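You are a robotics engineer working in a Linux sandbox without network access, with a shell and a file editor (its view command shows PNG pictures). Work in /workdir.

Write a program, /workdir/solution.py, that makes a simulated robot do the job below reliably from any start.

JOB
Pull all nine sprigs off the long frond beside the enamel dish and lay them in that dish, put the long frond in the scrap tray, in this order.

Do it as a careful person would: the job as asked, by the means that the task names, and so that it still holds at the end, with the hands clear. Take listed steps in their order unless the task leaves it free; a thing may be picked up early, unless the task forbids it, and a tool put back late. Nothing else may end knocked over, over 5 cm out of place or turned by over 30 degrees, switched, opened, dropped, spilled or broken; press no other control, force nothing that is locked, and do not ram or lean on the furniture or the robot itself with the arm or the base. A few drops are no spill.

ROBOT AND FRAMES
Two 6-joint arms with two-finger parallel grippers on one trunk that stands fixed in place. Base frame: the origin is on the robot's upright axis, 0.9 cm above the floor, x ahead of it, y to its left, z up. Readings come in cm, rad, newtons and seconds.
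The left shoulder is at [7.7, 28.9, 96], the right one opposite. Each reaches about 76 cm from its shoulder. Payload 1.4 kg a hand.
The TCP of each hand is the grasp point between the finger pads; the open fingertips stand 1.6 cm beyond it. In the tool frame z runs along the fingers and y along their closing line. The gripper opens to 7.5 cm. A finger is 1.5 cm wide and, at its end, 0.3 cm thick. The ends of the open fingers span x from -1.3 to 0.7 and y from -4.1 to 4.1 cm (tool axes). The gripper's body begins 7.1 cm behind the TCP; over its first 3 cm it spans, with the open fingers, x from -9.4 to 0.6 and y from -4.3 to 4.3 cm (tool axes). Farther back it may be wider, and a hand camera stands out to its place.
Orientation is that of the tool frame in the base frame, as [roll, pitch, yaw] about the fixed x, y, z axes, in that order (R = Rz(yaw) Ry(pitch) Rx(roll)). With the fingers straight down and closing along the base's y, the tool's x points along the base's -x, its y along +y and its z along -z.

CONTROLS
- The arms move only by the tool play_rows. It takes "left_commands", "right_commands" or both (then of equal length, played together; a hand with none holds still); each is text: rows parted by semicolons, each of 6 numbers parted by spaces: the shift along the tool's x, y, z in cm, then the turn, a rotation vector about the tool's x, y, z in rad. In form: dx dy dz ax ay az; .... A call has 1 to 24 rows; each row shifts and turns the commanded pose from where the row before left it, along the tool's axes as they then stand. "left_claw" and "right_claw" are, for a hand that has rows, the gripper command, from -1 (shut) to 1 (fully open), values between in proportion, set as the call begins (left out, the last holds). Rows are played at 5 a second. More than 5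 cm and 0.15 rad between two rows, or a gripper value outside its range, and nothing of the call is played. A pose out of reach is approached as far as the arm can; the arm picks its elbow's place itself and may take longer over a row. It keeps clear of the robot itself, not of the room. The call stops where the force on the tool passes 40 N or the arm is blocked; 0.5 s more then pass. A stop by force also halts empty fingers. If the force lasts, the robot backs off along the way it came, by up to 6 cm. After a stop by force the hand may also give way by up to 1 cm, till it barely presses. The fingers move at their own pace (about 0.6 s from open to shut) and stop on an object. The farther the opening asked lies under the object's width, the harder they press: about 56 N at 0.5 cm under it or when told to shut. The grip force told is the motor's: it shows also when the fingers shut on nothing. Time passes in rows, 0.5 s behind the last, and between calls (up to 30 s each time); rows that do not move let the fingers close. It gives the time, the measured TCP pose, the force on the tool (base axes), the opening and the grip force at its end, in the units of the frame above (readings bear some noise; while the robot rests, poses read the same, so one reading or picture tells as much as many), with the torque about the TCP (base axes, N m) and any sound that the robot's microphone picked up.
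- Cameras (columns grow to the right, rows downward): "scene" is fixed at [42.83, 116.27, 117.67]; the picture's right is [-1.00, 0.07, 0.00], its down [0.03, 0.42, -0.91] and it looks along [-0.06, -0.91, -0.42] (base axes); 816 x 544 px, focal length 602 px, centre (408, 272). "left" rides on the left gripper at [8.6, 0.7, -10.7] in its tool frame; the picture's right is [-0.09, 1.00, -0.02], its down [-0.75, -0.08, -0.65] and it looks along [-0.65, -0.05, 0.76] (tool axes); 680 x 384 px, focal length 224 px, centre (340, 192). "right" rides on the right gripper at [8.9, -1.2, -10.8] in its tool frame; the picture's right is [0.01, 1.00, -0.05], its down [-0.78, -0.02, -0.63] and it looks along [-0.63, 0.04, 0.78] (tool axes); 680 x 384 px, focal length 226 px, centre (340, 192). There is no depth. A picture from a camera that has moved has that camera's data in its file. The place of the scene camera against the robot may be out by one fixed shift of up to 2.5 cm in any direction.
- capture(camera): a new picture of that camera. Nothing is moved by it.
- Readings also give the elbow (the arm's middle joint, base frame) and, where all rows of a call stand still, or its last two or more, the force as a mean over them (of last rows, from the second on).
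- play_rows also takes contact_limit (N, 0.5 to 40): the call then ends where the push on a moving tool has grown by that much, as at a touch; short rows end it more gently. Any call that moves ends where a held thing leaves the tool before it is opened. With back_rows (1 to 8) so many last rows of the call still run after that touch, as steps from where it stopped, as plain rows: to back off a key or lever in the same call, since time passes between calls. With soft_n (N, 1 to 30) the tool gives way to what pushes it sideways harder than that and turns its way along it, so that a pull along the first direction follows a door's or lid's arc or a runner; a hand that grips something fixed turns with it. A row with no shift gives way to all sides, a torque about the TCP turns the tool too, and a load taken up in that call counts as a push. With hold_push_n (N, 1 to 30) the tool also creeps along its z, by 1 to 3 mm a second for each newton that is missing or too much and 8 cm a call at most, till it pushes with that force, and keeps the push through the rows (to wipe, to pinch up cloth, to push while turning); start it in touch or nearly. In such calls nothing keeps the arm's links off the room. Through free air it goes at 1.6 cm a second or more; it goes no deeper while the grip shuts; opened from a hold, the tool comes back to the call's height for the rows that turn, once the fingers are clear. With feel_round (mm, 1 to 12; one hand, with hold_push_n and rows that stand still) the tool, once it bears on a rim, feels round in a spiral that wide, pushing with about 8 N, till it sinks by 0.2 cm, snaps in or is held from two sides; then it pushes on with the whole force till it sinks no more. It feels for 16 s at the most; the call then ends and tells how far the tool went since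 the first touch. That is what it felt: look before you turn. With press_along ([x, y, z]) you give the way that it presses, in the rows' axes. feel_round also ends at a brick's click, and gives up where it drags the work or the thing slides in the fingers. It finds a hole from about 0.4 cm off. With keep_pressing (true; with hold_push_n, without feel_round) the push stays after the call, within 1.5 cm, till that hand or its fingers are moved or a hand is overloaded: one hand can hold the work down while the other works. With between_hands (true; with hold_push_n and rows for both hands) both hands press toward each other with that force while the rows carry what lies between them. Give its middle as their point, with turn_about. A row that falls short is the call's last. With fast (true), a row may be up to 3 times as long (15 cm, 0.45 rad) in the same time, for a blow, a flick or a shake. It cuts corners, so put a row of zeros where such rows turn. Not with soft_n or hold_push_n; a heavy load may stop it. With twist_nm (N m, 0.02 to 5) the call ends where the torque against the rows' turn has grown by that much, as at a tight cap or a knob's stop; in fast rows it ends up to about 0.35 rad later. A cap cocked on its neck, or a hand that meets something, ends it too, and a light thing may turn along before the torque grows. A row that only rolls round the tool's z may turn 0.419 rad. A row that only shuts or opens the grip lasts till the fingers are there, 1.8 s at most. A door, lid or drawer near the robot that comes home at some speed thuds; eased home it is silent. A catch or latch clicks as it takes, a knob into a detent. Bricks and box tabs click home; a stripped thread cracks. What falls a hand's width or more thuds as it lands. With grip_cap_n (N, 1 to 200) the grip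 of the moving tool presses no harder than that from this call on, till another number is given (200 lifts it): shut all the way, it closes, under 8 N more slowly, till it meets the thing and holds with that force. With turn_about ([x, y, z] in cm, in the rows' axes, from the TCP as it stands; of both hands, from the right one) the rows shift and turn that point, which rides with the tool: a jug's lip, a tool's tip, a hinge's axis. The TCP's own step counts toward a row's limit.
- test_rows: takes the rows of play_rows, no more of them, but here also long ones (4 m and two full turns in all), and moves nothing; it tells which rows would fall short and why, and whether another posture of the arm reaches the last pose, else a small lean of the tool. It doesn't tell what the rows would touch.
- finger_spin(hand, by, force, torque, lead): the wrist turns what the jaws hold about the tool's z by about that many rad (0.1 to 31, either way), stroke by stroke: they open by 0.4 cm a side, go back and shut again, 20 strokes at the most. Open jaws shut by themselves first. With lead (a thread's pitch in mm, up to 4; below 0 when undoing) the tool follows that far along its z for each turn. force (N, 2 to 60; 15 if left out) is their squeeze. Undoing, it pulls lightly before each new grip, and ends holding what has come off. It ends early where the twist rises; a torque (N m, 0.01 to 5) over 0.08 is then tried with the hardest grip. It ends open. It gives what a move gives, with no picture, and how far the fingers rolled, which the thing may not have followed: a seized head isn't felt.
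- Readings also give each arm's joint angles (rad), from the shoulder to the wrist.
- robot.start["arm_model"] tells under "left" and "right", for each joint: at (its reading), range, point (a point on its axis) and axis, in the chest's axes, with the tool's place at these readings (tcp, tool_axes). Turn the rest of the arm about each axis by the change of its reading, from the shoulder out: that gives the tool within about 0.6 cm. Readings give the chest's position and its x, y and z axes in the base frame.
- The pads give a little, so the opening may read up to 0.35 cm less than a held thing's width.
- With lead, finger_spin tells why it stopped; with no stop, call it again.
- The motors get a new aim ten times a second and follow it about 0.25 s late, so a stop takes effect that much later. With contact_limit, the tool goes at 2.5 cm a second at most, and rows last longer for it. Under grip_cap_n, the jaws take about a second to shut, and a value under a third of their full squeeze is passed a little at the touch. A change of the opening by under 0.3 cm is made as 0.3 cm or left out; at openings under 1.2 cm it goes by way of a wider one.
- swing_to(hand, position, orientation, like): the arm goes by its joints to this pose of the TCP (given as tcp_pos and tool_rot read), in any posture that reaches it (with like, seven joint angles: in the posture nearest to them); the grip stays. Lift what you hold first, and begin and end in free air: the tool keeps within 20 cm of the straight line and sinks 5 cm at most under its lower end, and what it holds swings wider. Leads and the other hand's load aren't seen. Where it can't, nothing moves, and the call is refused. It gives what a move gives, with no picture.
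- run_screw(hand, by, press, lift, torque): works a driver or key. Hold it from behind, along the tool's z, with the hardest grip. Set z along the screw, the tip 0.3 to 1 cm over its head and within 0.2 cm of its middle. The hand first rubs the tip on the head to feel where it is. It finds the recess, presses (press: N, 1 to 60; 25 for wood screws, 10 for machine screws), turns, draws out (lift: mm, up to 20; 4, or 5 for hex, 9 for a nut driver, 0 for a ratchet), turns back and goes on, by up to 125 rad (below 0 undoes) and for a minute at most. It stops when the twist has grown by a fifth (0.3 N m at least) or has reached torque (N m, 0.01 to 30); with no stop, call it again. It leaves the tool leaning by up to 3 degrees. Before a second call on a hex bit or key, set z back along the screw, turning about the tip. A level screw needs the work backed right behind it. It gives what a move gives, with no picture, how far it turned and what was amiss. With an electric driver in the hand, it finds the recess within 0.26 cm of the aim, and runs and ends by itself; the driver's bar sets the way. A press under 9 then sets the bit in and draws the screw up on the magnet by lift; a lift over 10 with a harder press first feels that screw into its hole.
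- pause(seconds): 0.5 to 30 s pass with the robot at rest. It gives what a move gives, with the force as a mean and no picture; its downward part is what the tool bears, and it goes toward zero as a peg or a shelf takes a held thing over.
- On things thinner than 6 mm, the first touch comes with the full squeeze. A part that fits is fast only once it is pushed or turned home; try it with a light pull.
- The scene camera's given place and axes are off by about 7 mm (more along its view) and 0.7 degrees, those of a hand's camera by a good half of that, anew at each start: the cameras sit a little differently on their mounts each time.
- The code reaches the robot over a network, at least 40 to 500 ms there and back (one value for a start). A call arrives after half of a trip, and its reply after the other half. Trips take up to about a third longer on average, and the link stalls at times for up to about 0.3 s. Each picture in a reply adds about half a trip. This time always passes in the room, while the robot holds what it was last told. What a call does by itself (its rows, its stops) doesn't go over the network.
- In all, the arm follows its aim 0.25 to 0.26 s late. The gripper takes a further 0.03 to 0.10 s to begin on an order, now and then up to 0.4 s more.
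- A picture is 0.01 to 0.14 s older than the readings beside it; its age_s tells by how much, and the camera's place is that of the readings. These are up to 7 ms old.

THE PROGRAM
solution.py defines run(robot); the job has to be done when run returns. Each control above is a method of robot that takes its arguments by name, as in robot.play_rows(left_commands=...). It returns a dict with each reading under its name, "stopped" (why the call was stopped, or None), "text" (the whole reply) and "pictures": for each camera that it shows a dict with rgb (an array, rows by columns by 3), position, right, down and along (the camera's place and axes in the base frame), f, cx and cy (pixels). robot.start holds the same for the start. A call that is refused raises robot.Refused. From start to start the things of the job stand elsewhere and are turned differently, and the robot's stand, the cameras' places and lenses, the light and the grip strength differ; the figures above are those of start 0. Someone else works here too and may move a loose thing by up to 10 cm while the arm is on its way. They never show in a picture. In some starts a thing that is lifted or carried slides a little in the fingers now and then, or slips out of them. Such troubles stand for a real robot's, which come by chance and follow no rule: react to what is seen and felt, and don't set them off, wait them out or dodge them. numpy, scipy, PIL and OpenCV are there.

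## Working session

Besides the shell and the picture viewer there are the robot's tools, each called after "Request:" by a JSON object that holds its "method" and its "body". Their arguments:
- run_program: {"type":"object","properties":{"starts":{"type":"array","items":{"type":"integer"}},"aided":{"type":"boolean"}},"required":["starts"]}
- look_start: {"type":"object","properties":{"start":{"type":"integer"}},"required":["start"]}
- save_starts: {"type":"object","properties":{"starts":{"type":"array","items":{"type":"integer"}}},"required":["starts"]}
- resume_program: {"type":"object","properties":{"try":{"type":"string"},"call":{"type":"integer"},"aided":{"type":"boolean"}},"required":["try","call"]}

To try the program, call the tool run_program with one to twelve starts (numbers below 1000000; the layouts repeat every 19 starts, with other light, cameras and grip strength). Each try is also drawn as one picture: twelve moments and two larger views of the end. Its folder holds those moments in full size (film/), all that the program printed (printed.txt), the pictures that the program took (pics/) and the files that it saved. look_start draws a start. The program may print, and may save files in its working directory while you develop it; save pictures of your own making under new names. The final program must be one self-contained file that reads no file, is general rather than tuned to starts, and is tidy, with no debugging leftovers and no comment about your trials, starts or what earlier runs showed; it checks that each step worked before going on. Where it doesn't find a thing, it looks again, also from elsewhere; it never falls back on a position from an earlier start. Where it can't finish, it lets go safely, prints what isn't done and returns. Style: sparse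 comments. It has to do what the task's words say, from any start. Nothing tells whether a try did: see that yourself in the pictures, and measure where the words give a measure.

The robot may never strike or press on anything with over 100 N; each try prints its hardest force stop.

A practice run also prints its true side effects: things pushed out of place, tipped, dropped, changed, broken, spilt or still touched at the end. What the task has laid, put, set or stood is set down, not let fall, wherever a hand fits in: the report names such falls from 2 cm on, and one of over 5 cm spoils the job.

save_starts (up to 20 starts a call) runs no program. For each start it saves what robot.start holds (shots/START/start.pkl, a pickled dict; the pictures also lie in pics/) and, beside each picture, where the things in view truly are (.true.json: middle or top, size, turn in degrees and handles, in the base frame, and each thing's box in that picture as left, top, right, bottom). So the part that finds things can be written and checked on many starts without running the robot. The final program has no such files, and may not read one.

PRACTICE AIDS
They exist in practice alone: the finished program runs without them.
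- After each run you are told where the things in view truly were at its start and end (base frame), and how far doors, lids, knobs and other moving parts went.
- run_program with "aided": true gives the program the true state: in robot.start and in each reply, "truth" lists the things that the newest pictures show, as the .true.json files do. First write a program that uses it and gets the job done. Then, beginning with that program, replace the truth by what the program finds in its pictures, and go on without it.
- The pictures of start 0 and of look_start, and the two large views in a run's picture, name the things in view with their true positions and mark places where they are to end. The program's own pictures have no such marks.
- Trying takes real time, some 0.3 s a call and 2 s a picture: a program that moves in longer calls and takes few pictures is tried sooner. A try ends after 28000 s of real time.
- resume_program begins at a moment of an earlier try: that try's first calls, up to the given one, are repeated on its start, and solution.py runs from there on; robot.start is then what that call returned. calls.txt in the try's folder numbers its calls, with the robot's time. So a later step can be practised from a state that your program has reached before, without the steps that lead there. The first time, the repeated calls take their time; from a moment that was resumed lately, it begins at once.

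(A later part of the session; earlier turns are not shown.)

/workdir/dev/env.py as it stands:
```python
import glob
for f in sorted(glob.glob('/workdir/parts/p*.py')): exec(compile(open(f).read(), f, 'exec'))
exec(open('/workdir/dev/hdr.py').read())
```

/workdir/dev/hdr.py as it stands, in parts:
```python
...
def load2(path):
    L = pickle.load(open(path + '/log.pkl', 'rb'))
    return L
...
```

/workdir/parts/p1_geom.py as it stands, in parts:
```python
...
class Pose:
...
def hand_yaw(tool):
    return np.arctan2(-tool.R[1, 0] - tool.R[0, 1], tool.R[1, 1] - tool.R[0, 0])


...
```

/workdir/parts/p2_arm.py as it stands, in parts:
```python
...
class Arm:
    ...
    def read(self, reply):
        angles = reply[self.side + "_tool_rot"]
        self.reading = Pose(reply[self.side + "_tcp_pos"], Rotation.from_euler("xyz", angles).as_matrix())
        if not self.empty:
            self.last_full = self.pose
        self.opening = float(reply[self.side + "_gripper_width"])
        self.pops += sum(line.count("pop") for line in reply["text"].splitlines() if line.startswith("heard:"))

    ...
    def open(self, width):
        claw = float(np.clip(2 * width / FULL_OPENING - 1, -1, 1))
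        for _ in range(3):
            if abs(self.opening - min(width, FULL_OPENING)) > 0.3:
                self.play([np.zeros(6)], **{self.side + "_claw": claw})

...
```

```bash
cd /workdir; grep -v -e line_up -e leafiness -e 'sight 0.[89]' runs/015_start68/notes.txt | cut -c1-200 | sed -n 91,112p; echo; awk -F'[][ ]' '$2>=338' runs/015_start68/notes.txt | cut -c1-190 | head -60; cat dev/t8.py; cat dev/wrap.py
```

```text
[298 413s]      HEARD play_rows heard: pop
[299 415s]    width 4.52 4.52
[299 415s] == lay
[301 417s]   LAY [-3.7  -1.32  1.32] -56.88 -0.84
[307 425s]    release [-0.07 -0.07  0.28] 4.03
[309 427s] == pluck
[311 429s] plan 0 6.44
[311 429s] MEET left [0] cost 2.16 at [-12.     1.5    4.25] 106.72 tips [ 9.12 -3.77 -0.35] -90.0 [-0.25  0.  ] w 5.33 7.5
[327 452s]      HEARD play_rows heard: pop
[327 452s] SETBACK the left arm stopped: stopped in row 3 (left hand): the held thing left the tool; the commanded pose is now the measured one
[328 453s] == lay
[330 457s]   LAY [-7.8   4.62  0.72] 93.88 -0.97
[334 463s] SETBACK a sprig slipped out of the hand
[336 466s] == gather
[338 469s]    strays? 1.04 1.04 False
[338 469s]    strays? 0.0 0.0 False
[338 469s]    strays? 29.16 286.88 True
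[338 469s] STRAY left [-65.51  -1.21   1.05] 595 90
[338 469s] MEET left [] cost 0.0 at [-27.     4.5    4.01] 100.72 tips [16.5   0.   -0.59] -180.0 [-0.3  0. ] w 0.6 2.4
[363 493s] SETBACK the left hand didn't come into line
[364 495s] == gather
[368 501s]    strays? 1.28 1.28 False

[338 469s]     sight 0.98 x [-0.13 -0.35 -0.  ] [-0.  -0.   0.3] ERR [ 0.65 -1.01 -0.69] yaw -0.2 truetilt 2 tilt [0.7 0.1]
[338 469s]    leafiness [0. 0. 0. 0. 0. 0. 0. 0. 0.]
[338 469s]    strays? 1.04 1.04 False
[338 469s]    strays? 0.0 0.0 False
[338 469s]    strays? 29.16 286.88 True
[338 469s] STRAY left [-65.51  -1.21   1.05] 595 90
[338 469s] MEET left [] cost 0.0 at [-27.     4.5    4.01] 100.72 tips [16.5   0.   -0.59] -180.0 [-0.3  0. ] w 0.6 2.4
[343 476s]     sight 0.97 x [ 0.6   0.92 -0.  ] [ 0.  0. -0.] ERR [-0.28 -0.34 -0.59] yaw 0.6 truetilt 2 tilt [ 0.5 -0. ]
[343 476s]    line_up 3.0 [-0.73  1.2  -0.2 ] [-0.1 -0.3 -0.4]
[346 479s]     sight 0.97 x [ 0.23 -0.09 -0.  ] [-0.  0.  0.] ERR [-0.24 -0.1  -0.58] yaw 0.6 truetilt 2 tilt [ 0.5 -0. ]
[346 479s]    line_up 3.0 [-0.2  -0.08  0.09] [ 0.6  0.3 -0.2]
[352 484s]     sight 0.95 x [ 2.24 -0.15 -0.  ] [-0.   0.   0.1] ERR [-0.52  2.12 -0.56] yaw 0.7 truetilt 2 tilt [ 0.5 -0. ]
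[352 484s]    line_up 0.0 [-2.1  -0.23  0.81] [ 0.2 -0.  -0.1]
[355 486s]     sight 0.95 x [ 0.72 -0.06 -0.  ] [-0.   0.   0.1] ERR [-0.61  2.84 -0.56] yaw 0.7 truetilt 2 tilt [ 0.5 -0. ]
[355 486s]    line_up 0.0 [-0.66 -0.02  0.21] [ 0.4  0.6 -0.2]
[357 488s]     sight 0.95 x [ 1.64 -0.03 -0.  ] [-0.  0. -0.] ERR [-0.89  4.47 -0.54] yaw 0.7 truetilt 2 tilt [ 0.5 -0. ]
[357 488s]    line_up 0.0 [-1.64 -0.    0.52] [ 0.4  0.6 -0.2]
[360 490s]     sight 0.94 x [ 1.04 -0.01 -0.  ] [-0.  0. -0.] ERR [-1.07  5.48 -0.53] yaw 0.7 truetilt 2 tilt [ 0.5 -0. ]
[360 490s]    line_up 0.0 [-0.87 -0.04  0.39] [ 0.5  0.6 -0.2]
[363 493s]     sight 0.93 x [ 2.34  0.   -0.  ] [-0.  0. -0.] ERR [-1.5   7.78 -0.52] yaw 0.7 truetilt 2 tilt [ 0.5 -0. ]
[363 493s]    line_up 0.0 [-2.2  -0.04  0.72] [ 0.5  0.6 -0.2]
[363 493s] SETBACK the left hand didn't come into line
[364 495s] == gather
[368 501s]     sight 0.82 x [-0.59 -1.08 -0.  ] [-0.   0.  -0.3] ERR [ 2.42  6.95 -0.55] yaw -0.3 truetilt 2 tilt [ 0.7 -0.1]
[368 501s]    leafiness [0. 0. 0. 0. 0. 0. 0. 0. 0.]
[368 501s]    strays? 1.28 1.28 False
[368 501s]    strays? 0.0 0.0 False
[368 501s]    strays? 29.16 287.64 False
[368 501s] == take_stem_over
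[368 501s] MEET left [] cost 0.0 at [-24.     3.     4.01] 94.72 tips [16.5   0.   -0.59] -180.0 [-0.3  0. ] w 0.6 2.4
[373 509s]     sight 0.95 x [-0.06  1.36 -0.  ] [0.  0.  0.2] ERR [-0.85  7.2  -0.61] yaw 0.6 truetilt 2 tilt [ 0.3 -0. ]
[373 509s]    line_up 3.0 [ 0.01  1.49 -0.12] [-0.1 -0.2 -0.1]
[376 511s]     sight 0.95 x [ 0.35 -0.1  -0.  ] [-0.   0.  -0.1] ERR [-0.79  7.57 -0.61] yaw 0.6 truetilt 2 tilt [ 0.3 -0. ]
[376 511s]    line_up 3.0 [-0.28 -0.14  0.24] [0.4 0.1 0.1]
[380 514s]     sight 0.86 x [-1.71 -0.24 -0.  ] [-0.   0.   0.1] ERR [-0.47  5.88 -0.62] yaw 0.8 truetilt 2 tilt [ 0.3 -0. ]
[380 514s]    line_up 0.0 [ 1.72 -0.15 -0.39] [-0.  -0.2  0.2]
[385 519s]     sight 0.94 x [ 0.88  0.21 -0.  ] [ 0.   0.  -0.1] ERR [-0.73  6.73 -0.62] yaw 0.7 truetilt 2 tilt [ 0.3 -0. ]
[385 519s]    line_up 0.0 [-0.83  0.07  0.45] [-0.1 -0.3 -0. ]
[389 522s]     sight 0.94 x [ 0.37 -0.12 -0.  ] [-0.   0.   0.1] ERR [-0.68  7.11 -0.62] yaw 0.8 truetilt 2 tilt [ 0.3 -0. ]
[389 522s]    line_up 0.0 [-0.58  0.13 -0.15] [ 0.1 -0.  -0. ]
[393 525s]     sight 0.91 x [ 0.13 -0.1  -0.  ] [-0.   0.   0.1] ERR [-0.61  7.26 -0.62] yaw 0.8 truetilt 2 tilt [ 0.3 -0. ]
[393 525s]    line_up 0.0 [-0.11  0.01  0.03] [ 0.4  0.2 -0.1]
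[395 529s]    width 0.49
[398 533s] == scrap_stem
[404 545s]    vessel not seen Tray (np.int64(35), np.int64(46), np.float64(0.21))
[406 548s]    vessel not seen Tray (np.int64(141), np.int64(149), np.float64(0.4))
[406 548s] SETBACK the scrap tray wasn't where it was expected
[406 548s] == scrap_stem
[410 555s]    vessel not seen Tray (np.int64(33), np.int64(44), np.float64(0.26))
[412 558s]    vessel not seen Tray (np.int64(138), np.int64(147), np.float64(0.43))
[412 558s] SETBACK the scrap tray wasn't where it was expected
[412 558s] == scrap_stem
[415 564s] tray ERR [0.15 0.97 0.01] yaw 0.5 truetilt 0 stem ERR [ 0.54 -7.45  0.3 ] yaw 4.0 truetilt 24
[419 569s]      SHORT left [0.9  0.42 1.12] 0.36
[420 570s]      SHORT left [0.9  0.41 1.19] 0.36
[421 571s]      SHORT left [0.87 0.45 1.42] 0.36
[422 572s]      SHORT left [0.87 0.45 1.67] 0.36
[423 572s]    touched True 0.88
[423 572s] stem ERR [ 0.13 -7.13  0.09] yaw 4.0 truetilt 25
[425 575s] == locate_frond
exec(open('/workdir/dev/env.py').read())
L=load2(sys.argv[1])
for c in map(int,sys.argv[2:]):
    print()
    p0=None
    for i in range(c-4,c+2):
        r=L[i]
        if 'left_tcp_pos' not in r: continue
        if p0 is None: p0=np.array(r['left_tcp_pos']);q0=np.array(r['right_tcp_pos'])
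        rows=np.array([x.split() for x in r['call'][1].get('left_commands','0 0 0 0 0 0').split(';')],float)
        R=Rotation.from_euler('xyz',r['left_tool_rot']).as_matrix()
        print(i,round(r['t'],1),'cmd',R@rows.sum(0)[:3],'L',r['left_tcp_pos']-p0,np.array(r['left_contact_force']),'R',r['right_tcp_pos']-q0,np.array(r['right_contact_force']),r['left_gripper_width'],r['left_gripper_force'],[l for l in r['text'].splitlines() if l.startswith('heard')])

# ---- dev wrapper
import pickle, time, traceback
np.set_printoptions(linewidth=200, suppress=True, precision=2)
LOG = []; NOTES = []; TRUTH = {}; STATE = {}
def note(*a):
    t = next((r['t'] for r in LOG[::-1] if 't' in r), 0)
    NOTES.append(f"[{len(LOG) - 1} {t:.0f}s] " + " ".join(str(np.round(x, 2) if isinstance(x, (float, np.floating)) else x) for x in a))
    if STATE.get('echo'): print(NOTES[-1])
def keep(r):
    for p in (r.get('pictures') or {}).values(): p['index'] = len(LOG)
    for t in r.get('truth') or []:
        if 'top' in t and 'centre' not in t: t = {**t, 'centre': list(np.array(t['top']) + [0, 0, 1.35]), 'tilt': 0}
        TRUTH[t['name'] if t['name'] != 'leafy sprig' else tuple(t['size'][:2])] = t
    LOG.append({k: ({c: {a: (b if a != 'rgb' or STATE.get('offline') else cv2.imencode('.png', np.asarray(b), [cv2.IMWRITE_PNG_COMPRESSION, 1])[1]) for a, b in p.items()} for c, p in v.items()} if k == 'pictures' else v) for k, v in r.items()})
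def truth_error(pose, at=(0, 0, 0), name='long frond'):
    if name not in TRUTH: return ''
    f = TRUTH[name]; a = np.radians(f['yaw'])
    mid = {'long frond': [16.5, 0, .3], 'enamel dish': [0, 0, 1.5], 'scrap tray': [0, 0, 1.75]}[name]
    return f"ERR {pose(mid) - f['centre']} yaw {np.degrees(wrap(2 * (pose.yaw - a)) / 2):.1f} truetilt {f['tilt']}"
class Logged:
    def __init__(s, robot):
        s.robot = robot; s.start = robot.start; s.Refused = robot.Refused; keep(robot.start)
    def __getattr__(s, name):
        def call(**kw):
            r = getattr(s.robot, name)(**kw); keep({**r, 'call': (name, kw)})
            for line in r['text'].splitlines():
                if line.startswith('heard'): note('     HEARD', name, line)
            for side in ('left', 'right'):
                if r.get(side + '_gripper_width', 0) > 1.0 and r.get(side + '_gripper_force', 0) > 6: note('     FORCE', side, r[side + '_gripper_width'], r[side + '_gripper_force'])
            return r
        return call
SIGHTS = []
def flat(p): return (p.p, p.R)
if 'Frond' in globals():
    _track = Frond.track
    def track(self, views, pose, sprigs, about, spread):
        out = _track(self, views, pose, sprigs, about, spread)
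        STATE['model'] = (self.leaves, self.hulls, self.debug)
        SIGHTS.append(dict(call=len(LOG) - 1, views=[(v.picture['index'], flat(v.camera), flat(v.tool), v.opening, np.packbits(v.clutter)) for v in views],
                           pose=flat(pose), sprigs=list(sprigs), about=about, spread=spread, out=flat(out[0]), likeness=out[1]))
        return out
    Frond.track = track
_run = run
def run(robot):
    t0 = time.process_time()
    try: _run(Logged(robot))
    except BaseException: note(traceback.format_exc()); print(traceback.format_exc()[-600:])
    finally:
        note('cpu', time.process_time() - t0)
        if True:
            pickle.dump(LOG, open('log.pkl', 'wb')); pickle.dump((STATE.get('model'), SIGHTS), open('sights.pkl', 'wb')); open('notes.txt', 'w').write("\n".join(NOTES) + "\n")
```

```bash
cd /workdir; cat dev/env.py dev/hdr.py dev/see.py; cat > dev/t15.py <<'E'
exec(open('/workdir/dev/env.py').read())
L=load2(sys.argv[1])
a,b=int(sys.argv[2]),int(sys.argv[3])
for i in range(a,min(b+1,len(L))):
    r=L[i]
    s=''
    for t in r.get('truth') or []:
        if t['name'] in ('long frond','scrap tray')+tuple(sys.argv[4:]): s+=f" {t['name'][:5]} {t.get('centre',t.get('top'))} y{t['yaw']} t{t.get('tilt')}"
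    if 'left_tcp_pos' in r:
        print(i,round(r['t']),'L',np.array(r['left_tcp_pos']),round(np.degrees(hand_yaw(Pose((0,0,0),Rotation.from_euler('xyz',r['left_tool_rot']).as_matrix())))),np.array(r['left_contact_force']),r['left_gripper_width'],r['left_gripper_force'],'R',np.array(r['right_tcp_pos']),r['right_gripper_width'],r['right_gripper_force'],s)
    else: print(i,r['call'][1],s)
E
python3 dev/t15.py runs/015_start68 393 429
```

```text
import glob
for f in sorted(glob.glob('/workdir/parts/p*.py')): exec(compile(open(f).read(), f, 'exec'))
exec(open('/workdir/dev/hdr.py').read())
import pickle, time, warnings, glob, json, sys
np.set_printoptions(linewidth=200, suppress=True, precision=2)
def note(*a): print(*[np.round(x, 2) if isinstance(x, (float, np.floating)) else x for x in a])
def load(path):
    L = pickle.load(open(path + '/log.pkl', 'rb')); cur = {}; out = []
    for r in L:
        cur = {**cur, **r}; out.append(cur)
    return out
def things(r, name): return [x for x in r['truth'] if x['name'] == name]
def true_frond(r):
    f = things(r, 'long frond')[0]; a = np.radians(f['yaw'])
    return Pose.level(np.array(f['centre']) - 16.5*heading(a) - .3*UP, a)
class Fake:
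    def __init__(s, start): s.start = start
def view_of(arm, r):
    arm.read({**r, 'text': ''}); return arm.view(r['pictures'][arm.side])
def u8(x, lo, hi):
    return cv2.cvtColor(np.uint8(np.clip((np.nan_to_num(np.float32(x), nan=lo) - lo) / (hi - lo), 0, 1) * 255), cv2.COLOR_GRAY2BGR)
def sheet(ims, cols, path='v/a.png', scale=1):
    h = max(i.shape[0] for i in ims); w = max(i.shape[1] for i in ims)
    ims = [np.pad(i, ((0, h - i.shape[0]), (0, w - i.shape[1]), (0, 0))) for i in ims]
    while len(ims) % cols: ims.append(ims[0] * 0)
    o = np.vstack([np.hstack(ims[i:i + cols]) for i in range(0, len(ims), cols)])
    cv2.imwrite(path, cv2.resize(o, None, fx=scale, fy=scale, interpolation=cv2.INTER_AREA if scale < 1 else cv2.INTER_CUBIC))
def load2(path):
    L = pickle.load(open(path + '/log.pkl', 'rb'))
    return L
def with_pics(path, i, r):
    r = dict(r); r['pictures'] = {c: {**p, 'rgb': cv2.imdecode(p['rgb'], 1)} for c, p in (r.get('pictures') or {}).items()}
    return r
class Done(BaseException): pass
class Replay:
    class Refused(Exception): pass
    def __init__(s, path, upto=10**9):
        s.path = path; s.L = load2(path); s.i = 0; s.start = with_pics(path, 0, s.L[0]); s.upto = min(upto, len(s.L) - 1)
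    def __getattr__(s, name):
        def call(**kw):
            if s.i >= s.upto: raise Done()
            s.i += 1
            assert s.L[s.i]['call'][0] == name, ('replay diverged', s.i)
            return with_pics(s.path, s.i, s.L[s.i])
        return call
def load_sights(path):
    L = load2(path); model, S = pickle.load(open(path + '/sights.pkl', 'rb'))
    F = Frond.__new__(Frond); F.leaves, F.hulls, F.debug = model
    def views(s):
        out = []
        for i, cam, tool, opening, clutter in s['views']:
            pic = list(with_pics(path, i, L[i])['pictures'].values())[0]
            v = View(pic, Pose(*cam), Pose(*tool), opening, np.eye(3)); v.clutter = np.unpackbits(clutter).reshape(v.leaf.shape) > 0; out.append(v)
        return out
    return L, F, {s['call']: s for s in S}, views
def overlay(v, F, pose, sprigs, color=(0, 0, 255), k=2):
    im = cv2.resize(v.rgb[..., ::-1], None, fx=k, fy=k, interpolation=cv2.INTER_CUBIC)
    m = np.zeros(im.shape[:2], np.uint8); P = pose(F.cloud(sprigs)[0]); px = np.round((v.pixels(P) + .5) * k - .5).astype(int)
    ok = (px >= 0).all(1) & (px < m.shape[::-1]).all(1); m[px[ok, 1], px[ok, 0]] = 1
    m = cv2.morphologyEx(m, cv2.MORPH_CLOSE, np.ones((2 * k + 1,) * 2))
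    im[cv2.dilate(m, disc(1)) > m] = color
    return im
exec(open('/workdir/dev/env.py').read())
L,F,S,views=load_sights(sys.argv[1]);ims=[]
for c in sys.argv[2:]:
    if c=='m':
        grid,green,leafy=F.debug
        im=np.where(leafy[...,None],cv2.applyColorMap(np.uint8(grid[...,2]/2.4*255),cv2.COLORMAP_JET),u8(green,-.1,.6))
        for h in F.hulls: cv2.polylines(im,[np.int32((h-grid[0,0,:2])*14)],True,(255,255,255))
        ims.append(cv2.resize(im[::-1],(1360,748)));continue
    c=int(c)
    if c in S:
        for v in views(S[c]): ims.append(overlay(v,F,Pose(*S[c]['out']),S[c]['sprigs']))
    else: ims.append(cv2.resize(list(with_pics('',c,L[c])['pictures'].values())[0]['rgb'][...,::-1],(1360,768)))
    cv2.putText(ims[-1],str(c),(10,40),0,1.2,(255,0,255),2)
sheet([i if c=='m' or 'm' in sys.argv else i[:600] for i in ims],min(2,len(ims)),scale=.58 if len(ims)>1 else .9)
393 {'camera': 'left'}  long  [49.7, -1.9, 80.8] y94.0 t2 scrap [53.1, 65.9, 75.4] y92.0 tNone
394 528 L [49.11  5.72 80.97] -85 [-0.4  1.4 -0.4] 0.49 8.8 R [ 51.03 -17.61  81.26] 0.43 52.2  long  [49.8, -1.9, 80.9] y94.0 t2 scrap [53.1, 65.9, 75.4] y92.0 tNone
395 529 L [49.11  5.72 80.97] -85 [-0.8  0.  -0.3] 0.49 8.3 R [ 51.03 -17.61  81.26] 0.43 51.6  long  [49.8, -1.9, 80.9] y94.0 t2 scrap [53.1, 65.9, 75.4] y92.0 tNone
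396 530 L [49.12  5.72 80.95] -85 [-0.1 -0.5  0. ] 0.43 52.2 R [ 51.03 -17.62  81.25] 0.43 52.0  long  [49.8, -1.9, 80.8] y94.0 t2 scrap [53.1, 65.9, 75.4] y92.0 tNone
397 531 L [49.12  5.72 80.95] -85 [ 0.4  0.4 -0.4] 0.43 52.2 R [ 51.04 -17.63  81.17] 3.04 0.1  long  [49.8, -1.9, 80.8] y94.0 t2 scrap [53.1, 65.9, 75.4] y92.0 tNone
398 533 L [49.12  5.72 80.95] -85 [0.  0.6 0. ] 0.43 52.1 R [ 50.5  -25.68  87.32] 3.04 0.0  long  [49.8, -1.9, 80.8] y94.0 t2 scrap [53.1, 65.9, 75.4] y92.0 tNone
399 537 L [49.09  5.79 80.89] -85 [ 0.9 -0.8 -0.5] 0.43 52.0 R [ 34.03 -39.1   96.65] 3.04 0.1  long  [49.7, -1.9, 80.8] y94.0 t2 scrap [53.1, 65.9, 75.4] y92.0 tNone
400 537 L [48.98  5.88 81.71] -85 [ 2.  -1.4 -1.3] 0.43 52.0 R [ 34.02 -39.08  96.64] 3.04 0.1  long  [49.6, -1.8, 81.5] y94.0 t2 scrap [53.1, 65.9, 75.4] y92.0 tNone
401 540 L [47.76 23.62 82.09] -2 [ 1.9 -0.3  0.8] 0.43 51.5 R [ 34.02 -39.08  96.63] 3.04 0.0  long  [55.7, 23.2, 82.0] y177.0 t3 scrap [53.1, 65.9, 75.4] y92.0 tNone scrap [53.1, 65.9, 76.8] y92.0 t0
402 543 L [48.33 35.2  82.68] 60 [-2.9 -0.5 -0.8] 0.43 51.9 R [ 34.02 -39.07  96.63] 3.04 0.0  long  [52.5, 41.9, 82.8] y-122.0 t2 scrap [53.1, 65.9, 75.4] y92.0 tNone scrap [53.1, 65.9, 76.8] y92.0 t0
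403 545 L [56.04 51.49 82.47] 96 [ 0.8  1.3 -1. ] 0.43 51.5 R [ 34.02 -39.08  96.63] 3.04 0.1  long  [55.7, 59.2, 82.2] y-89.0 t23 scrap [53.1, 65.9, 75.4] y92.0 tNone scrap [53.1, 65.9, 76.8] y92.0 t0
404 {'camera': 'left'}  long  [55.7, 59.2, 82.3] y-89.0 t23 scrap [53.1, 65.9, 75.4] y92.0 tNone scrap [53.1, 65.9, 76.8] y92.0 t0
405 548 L [ 44.27  52.28 101.47] 36 [ 1.3  0.4 -0.4] 0.43 51.9 R [ 34.02 -39.08  96.64] 3.04 0.1  long  [50.8, 56.6, 100.7] y-145.0 t7 scrap [53.1, 65.9, 75.4] y92.0 tNone scrap [53.1, 65.9, 76.8] y92.0 t0
406 {'camera': 'left'}  long  [50.8, 56.6, 100.7] y-145.0 t7 scrap [53.1, 65.9, 75.4] y92.0 tNone scrap [53.1, 65.9, 76.8] y92.0 t0
407 552 L [44.32 52.39 82.36] 36 [ 0.2 -0.3  0.7] 0.43 52.0 R [ 34.02 -39.08  96.63] 3.04 0.2  long  [50.8, 56.7, 81.5] y-145.0 t8 scrap [53.1, 65.9, 75.4] y92.0 tNone scrap [53.1, 65.9, 76.8] y92.0 t0
408 554 L [55.95 51.65 82.73] 96 [-0.9 -1.2  0. ] 0.43 51.8 R [ 34.02 -39.08  96.63] 3.04 0.0  long  [55.8, 59.5, 81.8] y-91.0 t24 scrap [53.1, 65.9, 75.4] y92.0 tNone scrap [53.1, 65.9, 76.8] y92.0 t0
409 555 L [56.   51.72 81.89] 97 [-0.4  0.1  0.2] 0.43 51.7 R [ 34.02 -39.08  96.63] 3.04 0.1  long  [55.8, 59.5, 80.9] y-91.0 t24 scrap [53.1, 65.9, 75.4] y92.0 tNone scrap [53.1, 65.9, 76.8] y92.0 t0
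410 {'camera': 'left'}  long  [55.8, 59.5, 80.9] y-91.0 t24 scrap [53.1, 65.9, 75.4] y92.0 tNone scrap [53.1, 65.9, 76.8] y92.0 t0
411 558 L [ 43.97  52.23 101.45] 36 [3.  1.2 2.3] 0.43 52.3 R [ 34.02 -39.08  96.63] 3.04 0.0  long  [50.5, 56.5, 100.4] y-145.0 t9 scrap [53.1, 65.9, 75.4] y92.0 tNone scrap [53.1, 65.9, 76.8] y92.0 t0
412 {'camera': 'left'}  long  [50.5, 56.5, 100.4] y-145.0 t9 scrap [53.1, 65.9, 75.4] y92.0 tNone scrap [53.1, 65.9, 76.8] y92.0 t0
413 562 L [44.04 52.3  82.37] 36 [0.3 0.4 0.2] 0.43 51.9 R [ 34.02 -39.08  96.63] 3.04 0.0  long  [50.6, 56.6, 81.5] y-145.0 t8 scrap [53.1, 65.9, 75.4] y92.0 tNone scrap [53.1, 65.9, 76.8] y92.0 t0
414 564 L [55.93 51.73 82.59] 97 [-0.6  0.1 -0.4] 0.43 51.9 R [ 34.02 -39.09  96.63] 3.04 0.0  long  [55.7, 59.6, 81.6] y-91.0 t24 scrap [53.1, 65.9, 75.4] y92.0 tNone scrap [53.1, 65.9, 76.8] y92.0 t0
415 {'camera': 'left'}  long  [55.7, 59.6, 81.6] y-91.0 t24 scrap [53.1, 65.9, 75.4] y92.0 tNone scrap [53.1, 65.9, 76.8] y92.0 t0
416 567 L [52.97 66.19 80.77] 96 [-1.1 -0.9 -0.4] 0.43 52.0 R [ 34.02 -39.08  96.63] 3.04 0.0  long  [53.1, 73.7, 79.7] y-91.0 t24 scrap [53.0, 71.4, 75.4] y93.0 tNone scrap [53.0, 71.4, 76.8] y93.0 t0
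417 567 L [53.05 66.52 80.73] 96 [ 0.6 -0.1 -0.5] 0.43 51.8 R [ 34.02 -39.09  96.63] 3.04 0.0  long  [53.1, 73.9, 79.6] y-91.0 t24 scrap [53.0, 71.7, 75.4] y93.0 tNone scrap [53.0, 71.7, 76.8] y93.0 t0
418 568 L [53.45 66.49 78.48] 96 [-2.8 -2.5  2.5] 0.43 52.4 R [ 34.02 -39.08  96.63] 3.04 0.1  long  [53.4, 74.2, 77.6] y-91.0 t25 scrap [53.1, 72.2, 75.4] y93.0 tNone scrap [53.1, 72.2, 76.8] y93.0 t0
419 569 L [53.28 66.92 77.77] 96 [1.  0.7 1.6] 0.43 51.7 R [ 34.02 -39.09  96.63] 3.04 0.0  long  [53.5, 74.4, 77.0] y-92.0 t25 scrap [53.2, 72.4, 75.4] y93.0 tNone scrap [53.2, 72.4, 76.8] y93.0 t0
420 570 L [53.28 66.91 77.59] 96 [-0.1 -0.8  2.2] 0.43 51.9 R [ 34.02 -39.09  96.63] 3.04 0.0  long  [53.5, 74.4, 77.0] y-92.0 t25 scrap [53.2, 72.4, 75.4] y93.0 tNone scrap [53.2, 72.4, 76.8] y93.0 t0
421 571 L [53.25 66.95 77.57] 96 [-1.1 -1.   1.1] 0.43 51.6 R [ 34.02 -39.08  96.63] 3.04 0.1  long  [53.5, 74.4, 77.0] y-92.0 t25 scrap [53.2, 72.4, 75.4] y93.0 tNone scrap [53.2, 72.4, 76.8] y93.0 t0
422 572 L [53.25 66.95 77.57] 96 [-0.2 -1.1  2.5] 0.43 51.8 R [ 34.02 -39.08  96.63] 3.04 0.2  long  [53.5, 74.4, 77.0] y-92.0 t25 scrap [53.2, 72.4, 75.4] y93.0 tNone scrap [53.2, 72.4, 76.8] y93.0 t0
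423 572 L [53.17 66.87 77.75] 96 [-1.3 -1.4  1.9] 0.43 51.8 R [ 34.02 -39.08  96.63] 3.04 0.0  long  [53.4, 74.4, 77.0] y-92.0 t25 scrap [53.2, 72.4, 75.4] y93.0 tNone scrap [53.2, 72.4, 76.8] y93.0 t0
424 574 L [53.1  66.77 78.  ] 96 [0.4 0.2 0.6] 2.05 0.0 R [ 34.02 -39.08  96.63] 3.04 0.0  long  [53.6, 74.3, 75.7] y-91.0 t0 scrap [52.7, 72.5, 75.4] y92.0 tNone scrap [52.7, 72.5, 76.8] y92.0 t0
425 575 L [52.38 66.19 84.61] 96 [-0.5  0.4 -1.5] 2.05 0.2 R [ 34.02 -39.08  96.63] 3.04 0.0  long  [53.6, 74.3, 75.7] y-91.0 t0 scrap [52.7, 72.5, 75.4] y92.0 tNone scrap [52.7, 72.5, 76.8] y92.0 t0
426 579 L [41.89 62.91 96.29] 0 [2.8 1.9 0.4] 2.05 0.0 R [ 34.02 -39.09  96.64] 3.04 0.1  long  [53.6, 74.3, 75.7] y-91.0 t0 scrap [52.7, 72.5, 75.4] y92.0 tNone scrap [52.7, 72.5, 76.8] y92.0 t0
427 {'camera': 'left'}  long  [53.6, 74.3, 75.7] y-91.0 t0 scrap [52.7, 72.5, 75.4] y92.0 tNone scrap [52.7, 72.5, 76.8] y92.0 t0
428 582 L [44.46 69.13 94.27] -1 [3.1 2.1 0.7] 2.05 0.0 R [ 34.02 -39.08  96.63] 3.04 0.1  long  [53.6, 74.3, 75.7] y-91.0 t0 scrap [52.7, 72.5, 75.4] y92.0 tNone scrap [52.7, 72.5, 76.8] y92.0 t0
429 {'camera': 'left'}  long  [53.6, 74.3, 75.7] y-91.0 t0 scrap [52.7, 72.5, 75.4] y92.0 tNone scrap [52.7, 72.5, 76.8] y92.0 t0
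```

```bash
cd /workdir; cat parts/p4_frond.py
```

```text
# ---------------------------------------------------------------- the frond's shape and pose

STEM_LENGTH, STEM_RADIUS, SPRIG_HEIGHT = 33.0, 0.3, 1.8
STEM_MIDDLE = np.array([STEM_LENGTH / 2, 0, STEM_RADIUS])
# Frond frame: from under the butt, x along the stem. Roughly where each sprig joins and has its middle.
SPRIG_ROOTS = np.outer([7.0, 7.0, 14.4, 14.4, 21.9, 21.9, 28.8, 28.8, STEM_LENGTH], [1, 0])
SPRIG_MIDDLES = np.array([[9.5, -5], [9, 5], [17, -4.5], [16.5, 5], [24.5, -4], [25, 4],
                          [32, -3.5], [32, 3], [38, 0]])
POINTS_PER_CM = 14


def sprig_distances(xy):
    along = unit(SPRIG_MIDDLES - SPRIG_ROOTS)
    offset = xy[..., None, :] - SPRIG_MIDDLES
    return np.linalg.norm(offset - np.clip(dot(offset, along), -1, 1)[..., None] * along, axis=-1)


def spot_frond(view, near, sprigs, yaw=None):
    """Rough pose of a frond with the given sprigs that lies somewhere round a spot on the bench, or None."""
    middle = np.array([STEM_LENGTH / 2, 0, SPRIG_HEIGHT / 3])

    def contrast(inner, outer):
        return inner / max(inner.sum(), 1) - 1.5 * outer / max(outer.sum(), 1)

    def template(xy):
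        xy = xy + middle[:2]
        sprig = sprig_distances(xy)[..., sprigs].min(-1, initial=99)
        stem = np.hypot(xy[..., 0] - np.clip(xy[..., 0], 0, STEM_LENGTH), xy[..., 1])
        return np.dstack([contrast(sprig < 1.9, (sprig > 2.9) & (sprig < 6)), contrast(stem < 0.6, (stem > 1) & (stem < 2))])

    grid = near + plane_grid((-32, 32), (-42, 42), 2.5, middle[2])
    evidence = view.sample(blur(np.dstack([view.leaf, view.stalk]) * ~view.clutter[..., None], 1), grid)
    favour = 1 / (1 + (np.linalg.norm(grid - near, axis=-1) / 28) ** 4)
    yaws = np.arange(-np.pi, np.pi, 0.05) if yaw is None else yaw + np.arange(-1.2, 1.2, 0.03)
    score, pose = best_placement(evidence, grid, template, yaws, favour)
    note("   spot", score, pose.p, np.degrees(pose.yaw))  #dbg
    return pose @ Pose(-middle) if score > (0.35 if sprigs else 0.13) else None


def follow_features(views, grid):
    """Pixels of the same spots in several views, matched on a plane grid; nan where not seen."""
    textures, leaves, masks = [], [], []
    for view in views:
        light = view.sample(view.unhidden(view.light, 2), grid)
        good = np.isfinite(light) & (unit(view.camera.p - grid)[..., 2] > 0.55)
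        light = np.where(np.isfinite(light), light, np.nanmedian(light))
        light -= blur(light, 6)
        textures.append(np.uint8(np.clip(128 + 45 * light / np.sqrt(blur(light ** 2, 8) + 1e-3), 0, 255)))
        leaves.append(blur(np.nan_to_num(view.sample(view.leaf, grid)) * good, 3))
        masks.append(cv2.erode(np.uint8(good), disc(7)))
    flow = dict(winSize=(13, 13), maxLevel=2, flags=cv2.OPTFLOW_USE_INITIAL_FLOW)
    steps = np.array([grid[0, 1], grid[1, 0]]) - grid[0, 0]
    tracks = []
    for texture, leaf, mask in zip(textures, leaves, masks):
        spots = cv2.goodFeaturesToTrack(texture, 160, 0.05, 8, mask=mask, blockSize=7)
        if spots is None:
            continue
        spots, seen = spots[:, 0], []
        for view, other, other_leaf, other_mask in zip(views, textures, leaves, masks):
            shift = np.float32(cv2.minMaxLoc(cv2.matchTemplate(np.pad(other_leaf, 30), leaf, cv2.TM_CCORR))[3]) - 30
            there, found, error = cv2.calcOpticalFlowPyrLK(texture, other, spots, spots + shift, **flow)
            back = cv2.calcOpticalFlowPyrLK(other, texture, there, there - shift, **flow)[0]
            good = (found[:, 0] > 0) & (error[:, 0] < 22) & (np.linalg.norm(back - spots, axis=1) < 0.5)
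            good &= ndimage.map_coordinates(other_mask, there.T[::-1], order=0) > 0
            seen.append(np.where(good[:, None], view.pixels(grid[0, 0] + there @ steps), np.nan))
        tracks += [track for track in np.stack(seen, 1) if np.isfinite(track[:, 0]).sum() >= 3]
    if len(tracks) < 100:
        raise Setback("the pictures of the frond don't match")
    return np.array(tracks)


def adjust_cameras(views, stated, tracks, x):
    """Bundle adjustment that keeps the cameras near their stated poses; gives the well-fixed points."""
    seen = np.isfinite(tracks[..., 0])

    def triangulate(x):
        for view, camera, own in zip(views, stated, x[3:].reshape(-1, 6)):
            turn = 0.07 * x[:3] @ view.wrist_axes + 0.012 * own[:3]
            view.camera = camera.turned(turn, view.tool.p).shifted(0.3 * own[3:])
        rays = np.stack([view.rays(np.nan_to_num(tracks[:, i])) for i, view in enumerate(views)], 1)
        across = (np.eye(3) - rays[..., None] * rays[..., None, :]) * seen[..., None, None]
        centres = np.einsum("tvij,vj->ti", across, [view.camera.p for view in views])
        points = np.linalg.solve(across.sum(1), centres[..., None])[..., 0]
        return points, np.nan_to_num(np.stack([view.pixels(points) for view in views], 1) - tracks)

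    def misses(x, tolerance):
        errors = triangulate(x)[1]
        errors = errors / np.sqrt(1 + (errors ** 2).sum((1, 2), keepdims=True) / tolerance ** 2)
        return np.r_[errors[seen].ravel() / 0.4, x]

    for tolerance in (15, 4, 1.1):
        x = least_squares(misses, x, args=(tolerance,), max_nfev=6).x
    points, errors = triangulate(x)
    return x, points[np.abs(errors).max((1, 2)) < 0.6]


def consensus(views, images, grid):
    """What most views see at the points of a grid, and how much they disagree."""
    samples = np.array([view.sample(image, grid) for view, image in zip(views, images)])
    steepness = np.float32([unit(view.camera.p - grid)[..., 2] for view in views])
    weights = trust = steepness ** 4 * np.isfinite(samples[..., 0]) + 1e-6
    samples = np.nan_to_num(samples)
    for _ in range(3):
        mean = (samples * trust[..., None]).sum(0) / trust.sum(0)[..., None]
        apart = ((samples - mean) ** 2).sum(-1)
        trust = weights / (apart + 0.02)
    return mean, (weights * apart / (apart + 0.04)).sum(0) / weights.sum(0)


class Frond:
    """The leaves of each sprig as points in the frond's frame, learnt from views of it on the bench."""

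    def __init__(self, views, rough):
        stated = [view.camera for view in views]
        x = np.zeros(3 + 6 * len(views))
        for _ in range(2):
            tracks = follow_features(views, rough(plane_grid((-5, 45), (-13, 13), 10, 0.5)))
            x, points = adjust_cameras(views, stated, tracks, x)
        note("   BA", len(tracks), len(points), np.degrees(0.07 * x[:3]), np.abs(x[3:]).max())  #dbg
        self.skew = 0.07 * x[:3]
        bench = self.bench_plane(views, points, rough)
        images = [np.dstack([view.unhidden(2 * view.green, 2), view.light]) for view in views]
        whole = bench(plane_grid((-3, 43), (-11, 11), 4))
        for view, image in zip(views, images):
            image -= np.nanmedian(view.sample(image, whole)[view.sample(view.unhidden(view.leaf), whole) < 0.1], 0)
        self.pose = self.stem_line(views, images, bench)
        self.sweep(views, images)
        cloud = self.cloud(range(len(SPRIG_ROOTS)))
        note("   learnt likeness", np.array([likeness(*compare(view, self.pose, *cloud, 0.1)[2:]) for view in views]))  #dbg
        if min(likeness(*compare(view, self.pose, *cloud, 0.1)[2:]) for view in views) < 0.75:
            raise Setback("the frond moved while it was looked at")

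    @staticmethod
    def bench_plane(views, points, rough):
        leafy = np.nanmedian([view.sample(cv2.dilate(view.leaf, disc(4)), points[None])[0] for view in views], 0)
        local = rough.inverse(points[leafy < 0.2]) - [20, 0, 0]
        if len(local) < 10:
            raise Setback("the bench under the frond wasn't made out")

        def misses(k):
            return np.r_[softened((local[:, 2] - local[:, :2] @ k[:2] - k[2]) / 0.1, 1.5), k[:2] / 0.02]

        plane = least_squares(misses, [0, 0, np.median(local[:, 2])]).x
        note("   plane", np.degrees(plane[:2]), plane[2], len(local), np.median(np.abs(misses(plane))))  #dbg
        return rough @ Pose().turned([plane[1], -plane[0], 0], np.array([20, 0, 0])).shifted(plane[2] * UP)

    @staticmethod
    def stem_line(views, images, bench):
        grid = plane_grid((-6, 30), (-3, 3), 20, STEM_RADIUS)
        colour = consensus(views, images, bench(grid))[0]
        pale_green = np.clip(colour[..., 0], 0, 0.3) * np.clip(2 + colour[..., 1] / 0.25, 0, 1)
        ridge = blur(pale_green, 2)
        ridge -= (np.roll(ridge, 10, 0) + np.roll(ridge, -10, 0)) / 2
        along, columns = grid[0, :, 0], np.arange(grid.shape[1])
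        lines = np.array([np.linspace(*ends, len(along)).round().astype(int)
                          for ends in itertools.product(range(len(grid)), repeat=2)])
        rows = lines[ridge[lines, columns].sum(1).argmax()]
        profile = ridge[rows, columns][along < 6]
        end = np.cumsum(profile - np.median(profile[-50:]) / 2).argmin()
        butt, ahead = grid[rows[end], end], grid[rows[-1], -1] - grid[rows[0], 0]
        note("   stem", butt, ridge[rows, columns].mean(), np.median(profile[-50:]))  #dbg
        return bench @ Pose.level(butt - STEM_RADIUS * UP, np.arctan2(ahead[1], ahead[0]))

    def sweep(self, views, images):
        """Give each spot of the frond the height at which the views agree best on its colour."""
        grid = plane_grid((3, 43), (-11, 11), POINTS_PER_CM)
        least = np.full(grid.shape[:2], np.inf)
        green = np.zeros_like(least)
        for height in np.arange(0, 2.4, 0.12):
            colour, discord = consensus(views, images, self.pose(lifted(grid[..., :2], height)))
            discord = blur(discord, POINTS_PER_CM / 4) + blur(discord, 1) / 4
            better = discord < least
            least[better], green[better], grid[better, 2] = discord[better], colour[better, 0], height
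        on_stem = (np.abs(grid[..., 1]) < 0.45) & (grid[..., 0] < STEM_LENGTH)
        leafy = np.uint8(green > np.where(on_stem, 0.8, 0.55) * np.percentile(green, 95))
        leafy = cv2.morphologyEx(leafy, cv2.MORPH_OPEN, disc(2)) > 0
        self.debug = grid, green, leafy  #dbg
        points, patch = grid[leafy], ndimage.label(leafy)[0][leafy]
        distance = sprig_distances(points[:, :2])
        votes = np.zeros((patch.max() + 1, len(SPRIG_ROOTS)))
        np.add.at(votes, (patch, distance.argmin(1)), 1)
        owner = np.where(votes[patch] > 0.25 * votes[patch].max(1, keepdims=True), distance, np.inf).argmin(1)
        self.leaves = [points[(owner == i) & (distance[:, i] < 4.3)] for i in range(len(SPRIG_ROOTS))]
        if min(len(leaves) for leaves in self.leaves) < 3 * POINTS_PER_CM ** 2:
            raise Setback("not every sprig was seen")
        self.hulls = [convex(np.vstack([leaves[:, :2], root])) for leaves, root in zip(self.leaves, SPRIG_ROOTS)]

    def cloud(self, sprigs):
        """Points on the stem and the given sprigs, the area that each stands for, and which are leaf."""
        along, around = np.meshgrid(np.arange(0, STEM_LENGTH, 0.1), np.linspace(0, 2 * np.pi, 12, endpoint=False))
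        radius = STEM_RADIUS * (1 - 0.55 * along / STEM_LENGTH)
        stem = np.dstack([along, radius * np.cos(around), STEM_RADIUS + radius * np.sin(around)]).reshape(-1, 3)
        points = np.vstack([stem] + [self.leaves[i] for i in sprigs])
        areas = np.full(len(points), POINTS_PER_CM ** -2.0)
        areas[:len(stem)] = 0.2 * radius.ravel() / len(around)
        return points, areas, np.arange(len(points)) >= len(stem)

    def outline(self, sprigs):
        stem = np.outer(np.arange(0, STEM_LENGTH, 0.2), [1, 0, 0])
        return np.vstack([stem] + [polygon_points(self.hulls[i]) for i in sprigs])

    def track(self, views, pose, sprigs, about, spread):
        """Refine a pose until the drawn frond covers the pictured one; also tells how well it does.

        spread is the doubt about the pose: shifts along and turns about the frond's axes at a point.
        """
        cloud = self.cloud(sprigs)
        x, spread = np.zeros(6), np.array(spread, float)
        for softness in np.geomspace(1.3, 0.1, 16):
            now = pose @ Pose().turned(x[3:], about).shifted(x[:3])
            stiffness, pull, fits = np.diag(spread ** -2), -x / spread ** 2, []
            for view in views:
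                where, slope, drawn, seen, share = compare(view, now, *cloud, softness)
                change = -np.c_[slope, np.cross(where - about, slope)]
                weight = 80 * share / ((0.25 * drawn.max(initial=0.01)) ** 2 + (seen - drawn) ** 2)
                stiffness = stiffness + change.T * weight @ change
                pull = pull + change.T * weight @ (seen - drawn)
                fits.append(likeness(drawn, seen, share))
            x += np.linalg.solve(stiffness, pull)
        self.last = x, np.sqrt(np.diag(np.linalg.inv(stiffness)))  #dbg
        return pose @ Pose().turned(x[3:], about).shifted(x[:3]), min(fits)

    def leafiness(self, view, pose, sprig):
        """How leafy a sprig's place looks; nan if most of it is out of sight."""
        seen = view.sample(view.uncluttered(view.leaf), pose(self.leaves[sprig])[None])
        return np.nanmean(seen) if np.isfinite(seen).mean() > 0.4 else np.nan


def polygon_points(corners, step=0.1):
    sides = [np.linspace(a, b, int(np.linalg.norm(b - a) / step) + 1, endpoint=False)
             for a, b in zip(corners, np.roll(corners, -1, 0))]
    return lifted(np.vstack(sides))


def likeness(drawn, seen, share):
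    return share @ (drawn * seen) / np.sqrt((share @ drawn ** 2) * (share @ seen ** 2) + 1e-4)


def compare(view, pose, points, areas, is_leaf, softness):
    """Draw a cloud as the view would show it, and blur drawing and picture by softness (cm).

    For pixels near the drawing: their place and the drawing's slope in the cloud's frame,
    both values, and the share that each should have in a fit.
    """
    image, tones = (view.leaf, np.where(is_leaf, 1, 0.35)) if is_leaf.any() else (view.stalk, np.ones(len(points)))
    camera = pose.inverse @ view.camera
    depth = camera.inverse(points)[:, 2]
    pixels = np.round(view.pixels(pose(points))).astype(int)
    inside = (pixels >= 0).all(1) & (pixels < image.shape[::-1]).all(1) & (depth > 3)
    if not inside.any():
        return np.zeros((0, 3)), np.zeros((0, 3)), np.zeros(0), np.zeros(0), np.zeros(0)
    covers = areas * (view.f / depth) ** 2 * np.where(is_leaf, np.abs(camera.p - points)[:, 2] / depth + 0.1, 1)
    cover, toned, deep = (
        blur(np.bincount(pixels[inside] @ [1, image.shape[1]], (covers * value)[inside], image.size)
             .reshape(image.shape), 0.7) for value in (1, tones, depth))
    drawn = toned / np.maximum(cover, 1)
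    clear = np.isfinite(view.uncluttered(image, 2))
    sigma = np.clip(softness * view.f / np.percentile(depth[inside], 20), 1, 20)
    every = np.s_[::int(sigma), ::int(sigma)]
    slope = blur(np.dstack(np.gradient(drawn)[::-1]) * clear[..., None], sigma)[every]
    drawn, seen, cover, deep = np.moveaxis(
        blur(np.dstack([drawn, np.where(clear, image, drawn), cover, deep]), sigma)[every], -1, 0)
    near = (cover > 0.01 * cover.max()) & clear[every]
    rays = (np.argwhere(near)[:, ::-1] * int(sigma) - view.centre) / view.f
    local = lifted(rays, 1.0) * (deep[near] / cover[near])[:, None]
    slope = np.c_[slope[near], -dot(slope[near], rays)] * view.f / local[:, 2:]
    share = np.linalg.norm(local, axis=1) ** -2
    return camera(local), slope @ camera.R.T, drawn[near], seen[near], share / (share.sum() + 1e-3)
```

```bash
cd /workdir; grep -v -e line_up -e leafiness -e 'sight 0.[89]' runs/015_start76/notes.txt | cut -c1-200 | sed -n 19,200p | grep -v -e '== lay' -e '== pluck' -e ' plan ' | head -80
```

```text
[51 80s]    width 0.49
[57 89s]     sight 0.77 x [ 0.41 -1.12 -0.11] [1.7 2.2 0.6] ERR [ 1.52 -0.98 -0.3 ] yaw 0.8 truetilt 2 tilt [-1.1  0.8]
[57 89s] ATTACHED [0, 1, 2, 3, 4, 5, 6, 7, 8] -> [1, 2, 3, 5, 6, 7, 8] [0.08 0.35 0.3  0.38 0.03 0.56 0.29 0.34 0.34]
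[57 89s] MEET left [8] cost 1.33 at [-9.    4.5   4.25] 106.66 tips [37.02  0.08 -0.35] 165.0 [-0.25  0.  ] w 4.39 6.7
[80 116s]      HEARD play_rows heard: pop
[80 116s]    width 3.86 3.86
[81 118s]   LAY [9.86 4.33 0.72] -36.11 -0.97
[86 124s]    release [-0.01 -0.1   0.26] 3.86
[90 130s] MEET left [7] cost 2.82 at [-9.    3.    4.25] 94.66 tips [32.74  3.64 -0.35] -142.5 [-0.25  0.  ] w 4.38 6.72
[105 148s]      HEARD play_rows heard: pop
[106 150s]    width 4.32 4.32
[108 153s]   LAY [ 9.8  -2.46  0.72] 6.62 -0.97
[115 161s]    release [ 0.05 -0.03  0.01] 4.32
[116 162s]      HEARD play_rows heard: thud
[119 166s] MEET left [6] cost 1.47 at [-6.    1.5   4.25] 106.66 tips [31.26 -2.63 -0.35] -75.0 [-0.25  0.  ] w 4.54 6.94
[133 187s]      HEARD play_rows heard: pop
[133 187s]    width 3.88 3.49
[134 189s]   LAY [9.04 0.4  0.72] 33.87 -0.97
[141 197s]    release [ 0.14 -0.12  0.26] 3.47
[145 202s] MEET left [5] cost 1.52 at [-9.    3.    4.25] 94.66 tips [24.69  3.13 -0.35] -105.0 [-0.25  0.  ] w 4.73 6.93
[160 222s]      HEARD play_rows heard: pop
[161 224s]    width 4.11 4.11
[163 227s]   LAY [ 6.59 -4.74  0.72] -66.22 -0.97
[169 234s]    release [ 0.14  0.01 -0.06] 3.66
[173 240s] MEET left [3] cost 0.0 at [-18.    12.     4.01] 130.66 tips [25.21  0.   -0.59] -180.0 [-0.3  0. ] w 0.6 2.4
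[178 248s]     sight 0.36 x [-1.51  0.8  -0.13] [ 1.8 -0.3 -0.6] ERR [ 2.18 -0.97 -0.46] yaw 1.0 truetilt 1 tilt [0.1 2.5]
[178 248s] SETBACK the frond isn't where it was expected
[183 256s] MEET left [3] cost 0.0 at [-18.    12.     4.01] 136.66 tips [25.21  0.   -0.59] -180.0 [-0.3  0. ] w 0.6 2.4
[187 262s]     sight 0.3 x [-1.37  0.38 -0.24] [ 1.6  0.1 -0. ] ERR [ 2.88 -0.4  -0.49] yaw 0.7 truetilt 3 tilt [-0.6  1.7]
[187 262s] SETBACK the frond isn't where it was expected
[191 268s] MEET left [3] cost 0.0 at [-18.    12.     4.01] 136.66 tips [25.21  0.   -0.59] -180.0 [-0.3  0. ] w 0.6 2.4
[196 275s]     sight 0.31 x [-1.54  0.44 -0.24] [ 1.4  0.1 -0.2] ERR [ 3.1  -0.42 -0.7 ] yaw 0.2 truetilt 3 tilt [-1.   1.6]
[196 275s] SETBACK the frond isn't where it was expected
[200 281s] MEET left [3] cost 0.0 at [-18.    12.     4.01] 136.66 tips [25.21  0.   -0.59] -180.0 [-0.3  0. ] w 0.6 2.4
[205 288s]     sight 0.3 x [-1.52  0.47 -0.19] [ 1.3 -0.  -0.3] ERR [ 3.14 -0.39 -0.61] yaw 0.1 truetilt 3 tilt [-0.4  1.9]
[205 288s] SETBACK the frond isn't where it was expected
[209 294s] MEET left [3] cost 0.0 at [-18.    12.     4.01] 136.66 tips [25.21  0.   -0.59] -180.0 [-0.3  0. ] w 0.6 2.4
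[214 301s]     sight 0.31 x [-1.5   0.39 -0.22] [ 1.4 -0.  -0.2] ERR [ 3.04 -0.35 -0.65] yaw 0.3 truetilt 4 tilt [-1.3  2.2]
[214 301s] SETBACK the frond isn't where it was expected
[219 308s] MEET left [3] cost 0.0 at [-18.    12.     4.01] 136.66 tips [25.21  0.   -0.59] -180.0 [-0.3  0. ] w 0.6 2.4
[224 315s]     sight 0.32 x [-1.5   0.49 -0.21] [ 1.5 -0.  -0.3] ERR [ 3.1  -0.42 -0.62] yaw 0.1 truetilt 4 tilt [-0.8  2.3]
[224 315s] SETBACK the frond isn't where it was expected
[224 315s] FAILED the frond isn't where it was expected
[227 318s]      HEARD play_rows heard: pop
[228 319s]      HEARD play_rows heard: thud, thud, thud
[229 320s]      HEARD play_rows heard: thud
[239 328s]      HEARD play_rows heard: pop, pop
[240 329s]      HEARD play_rows heard: thud
[244 332s]      SHORT right [0.2  0.14 1.31] 0.59
[245 333s]    touched False -0.15
[249 339s] cpu 54.51
```

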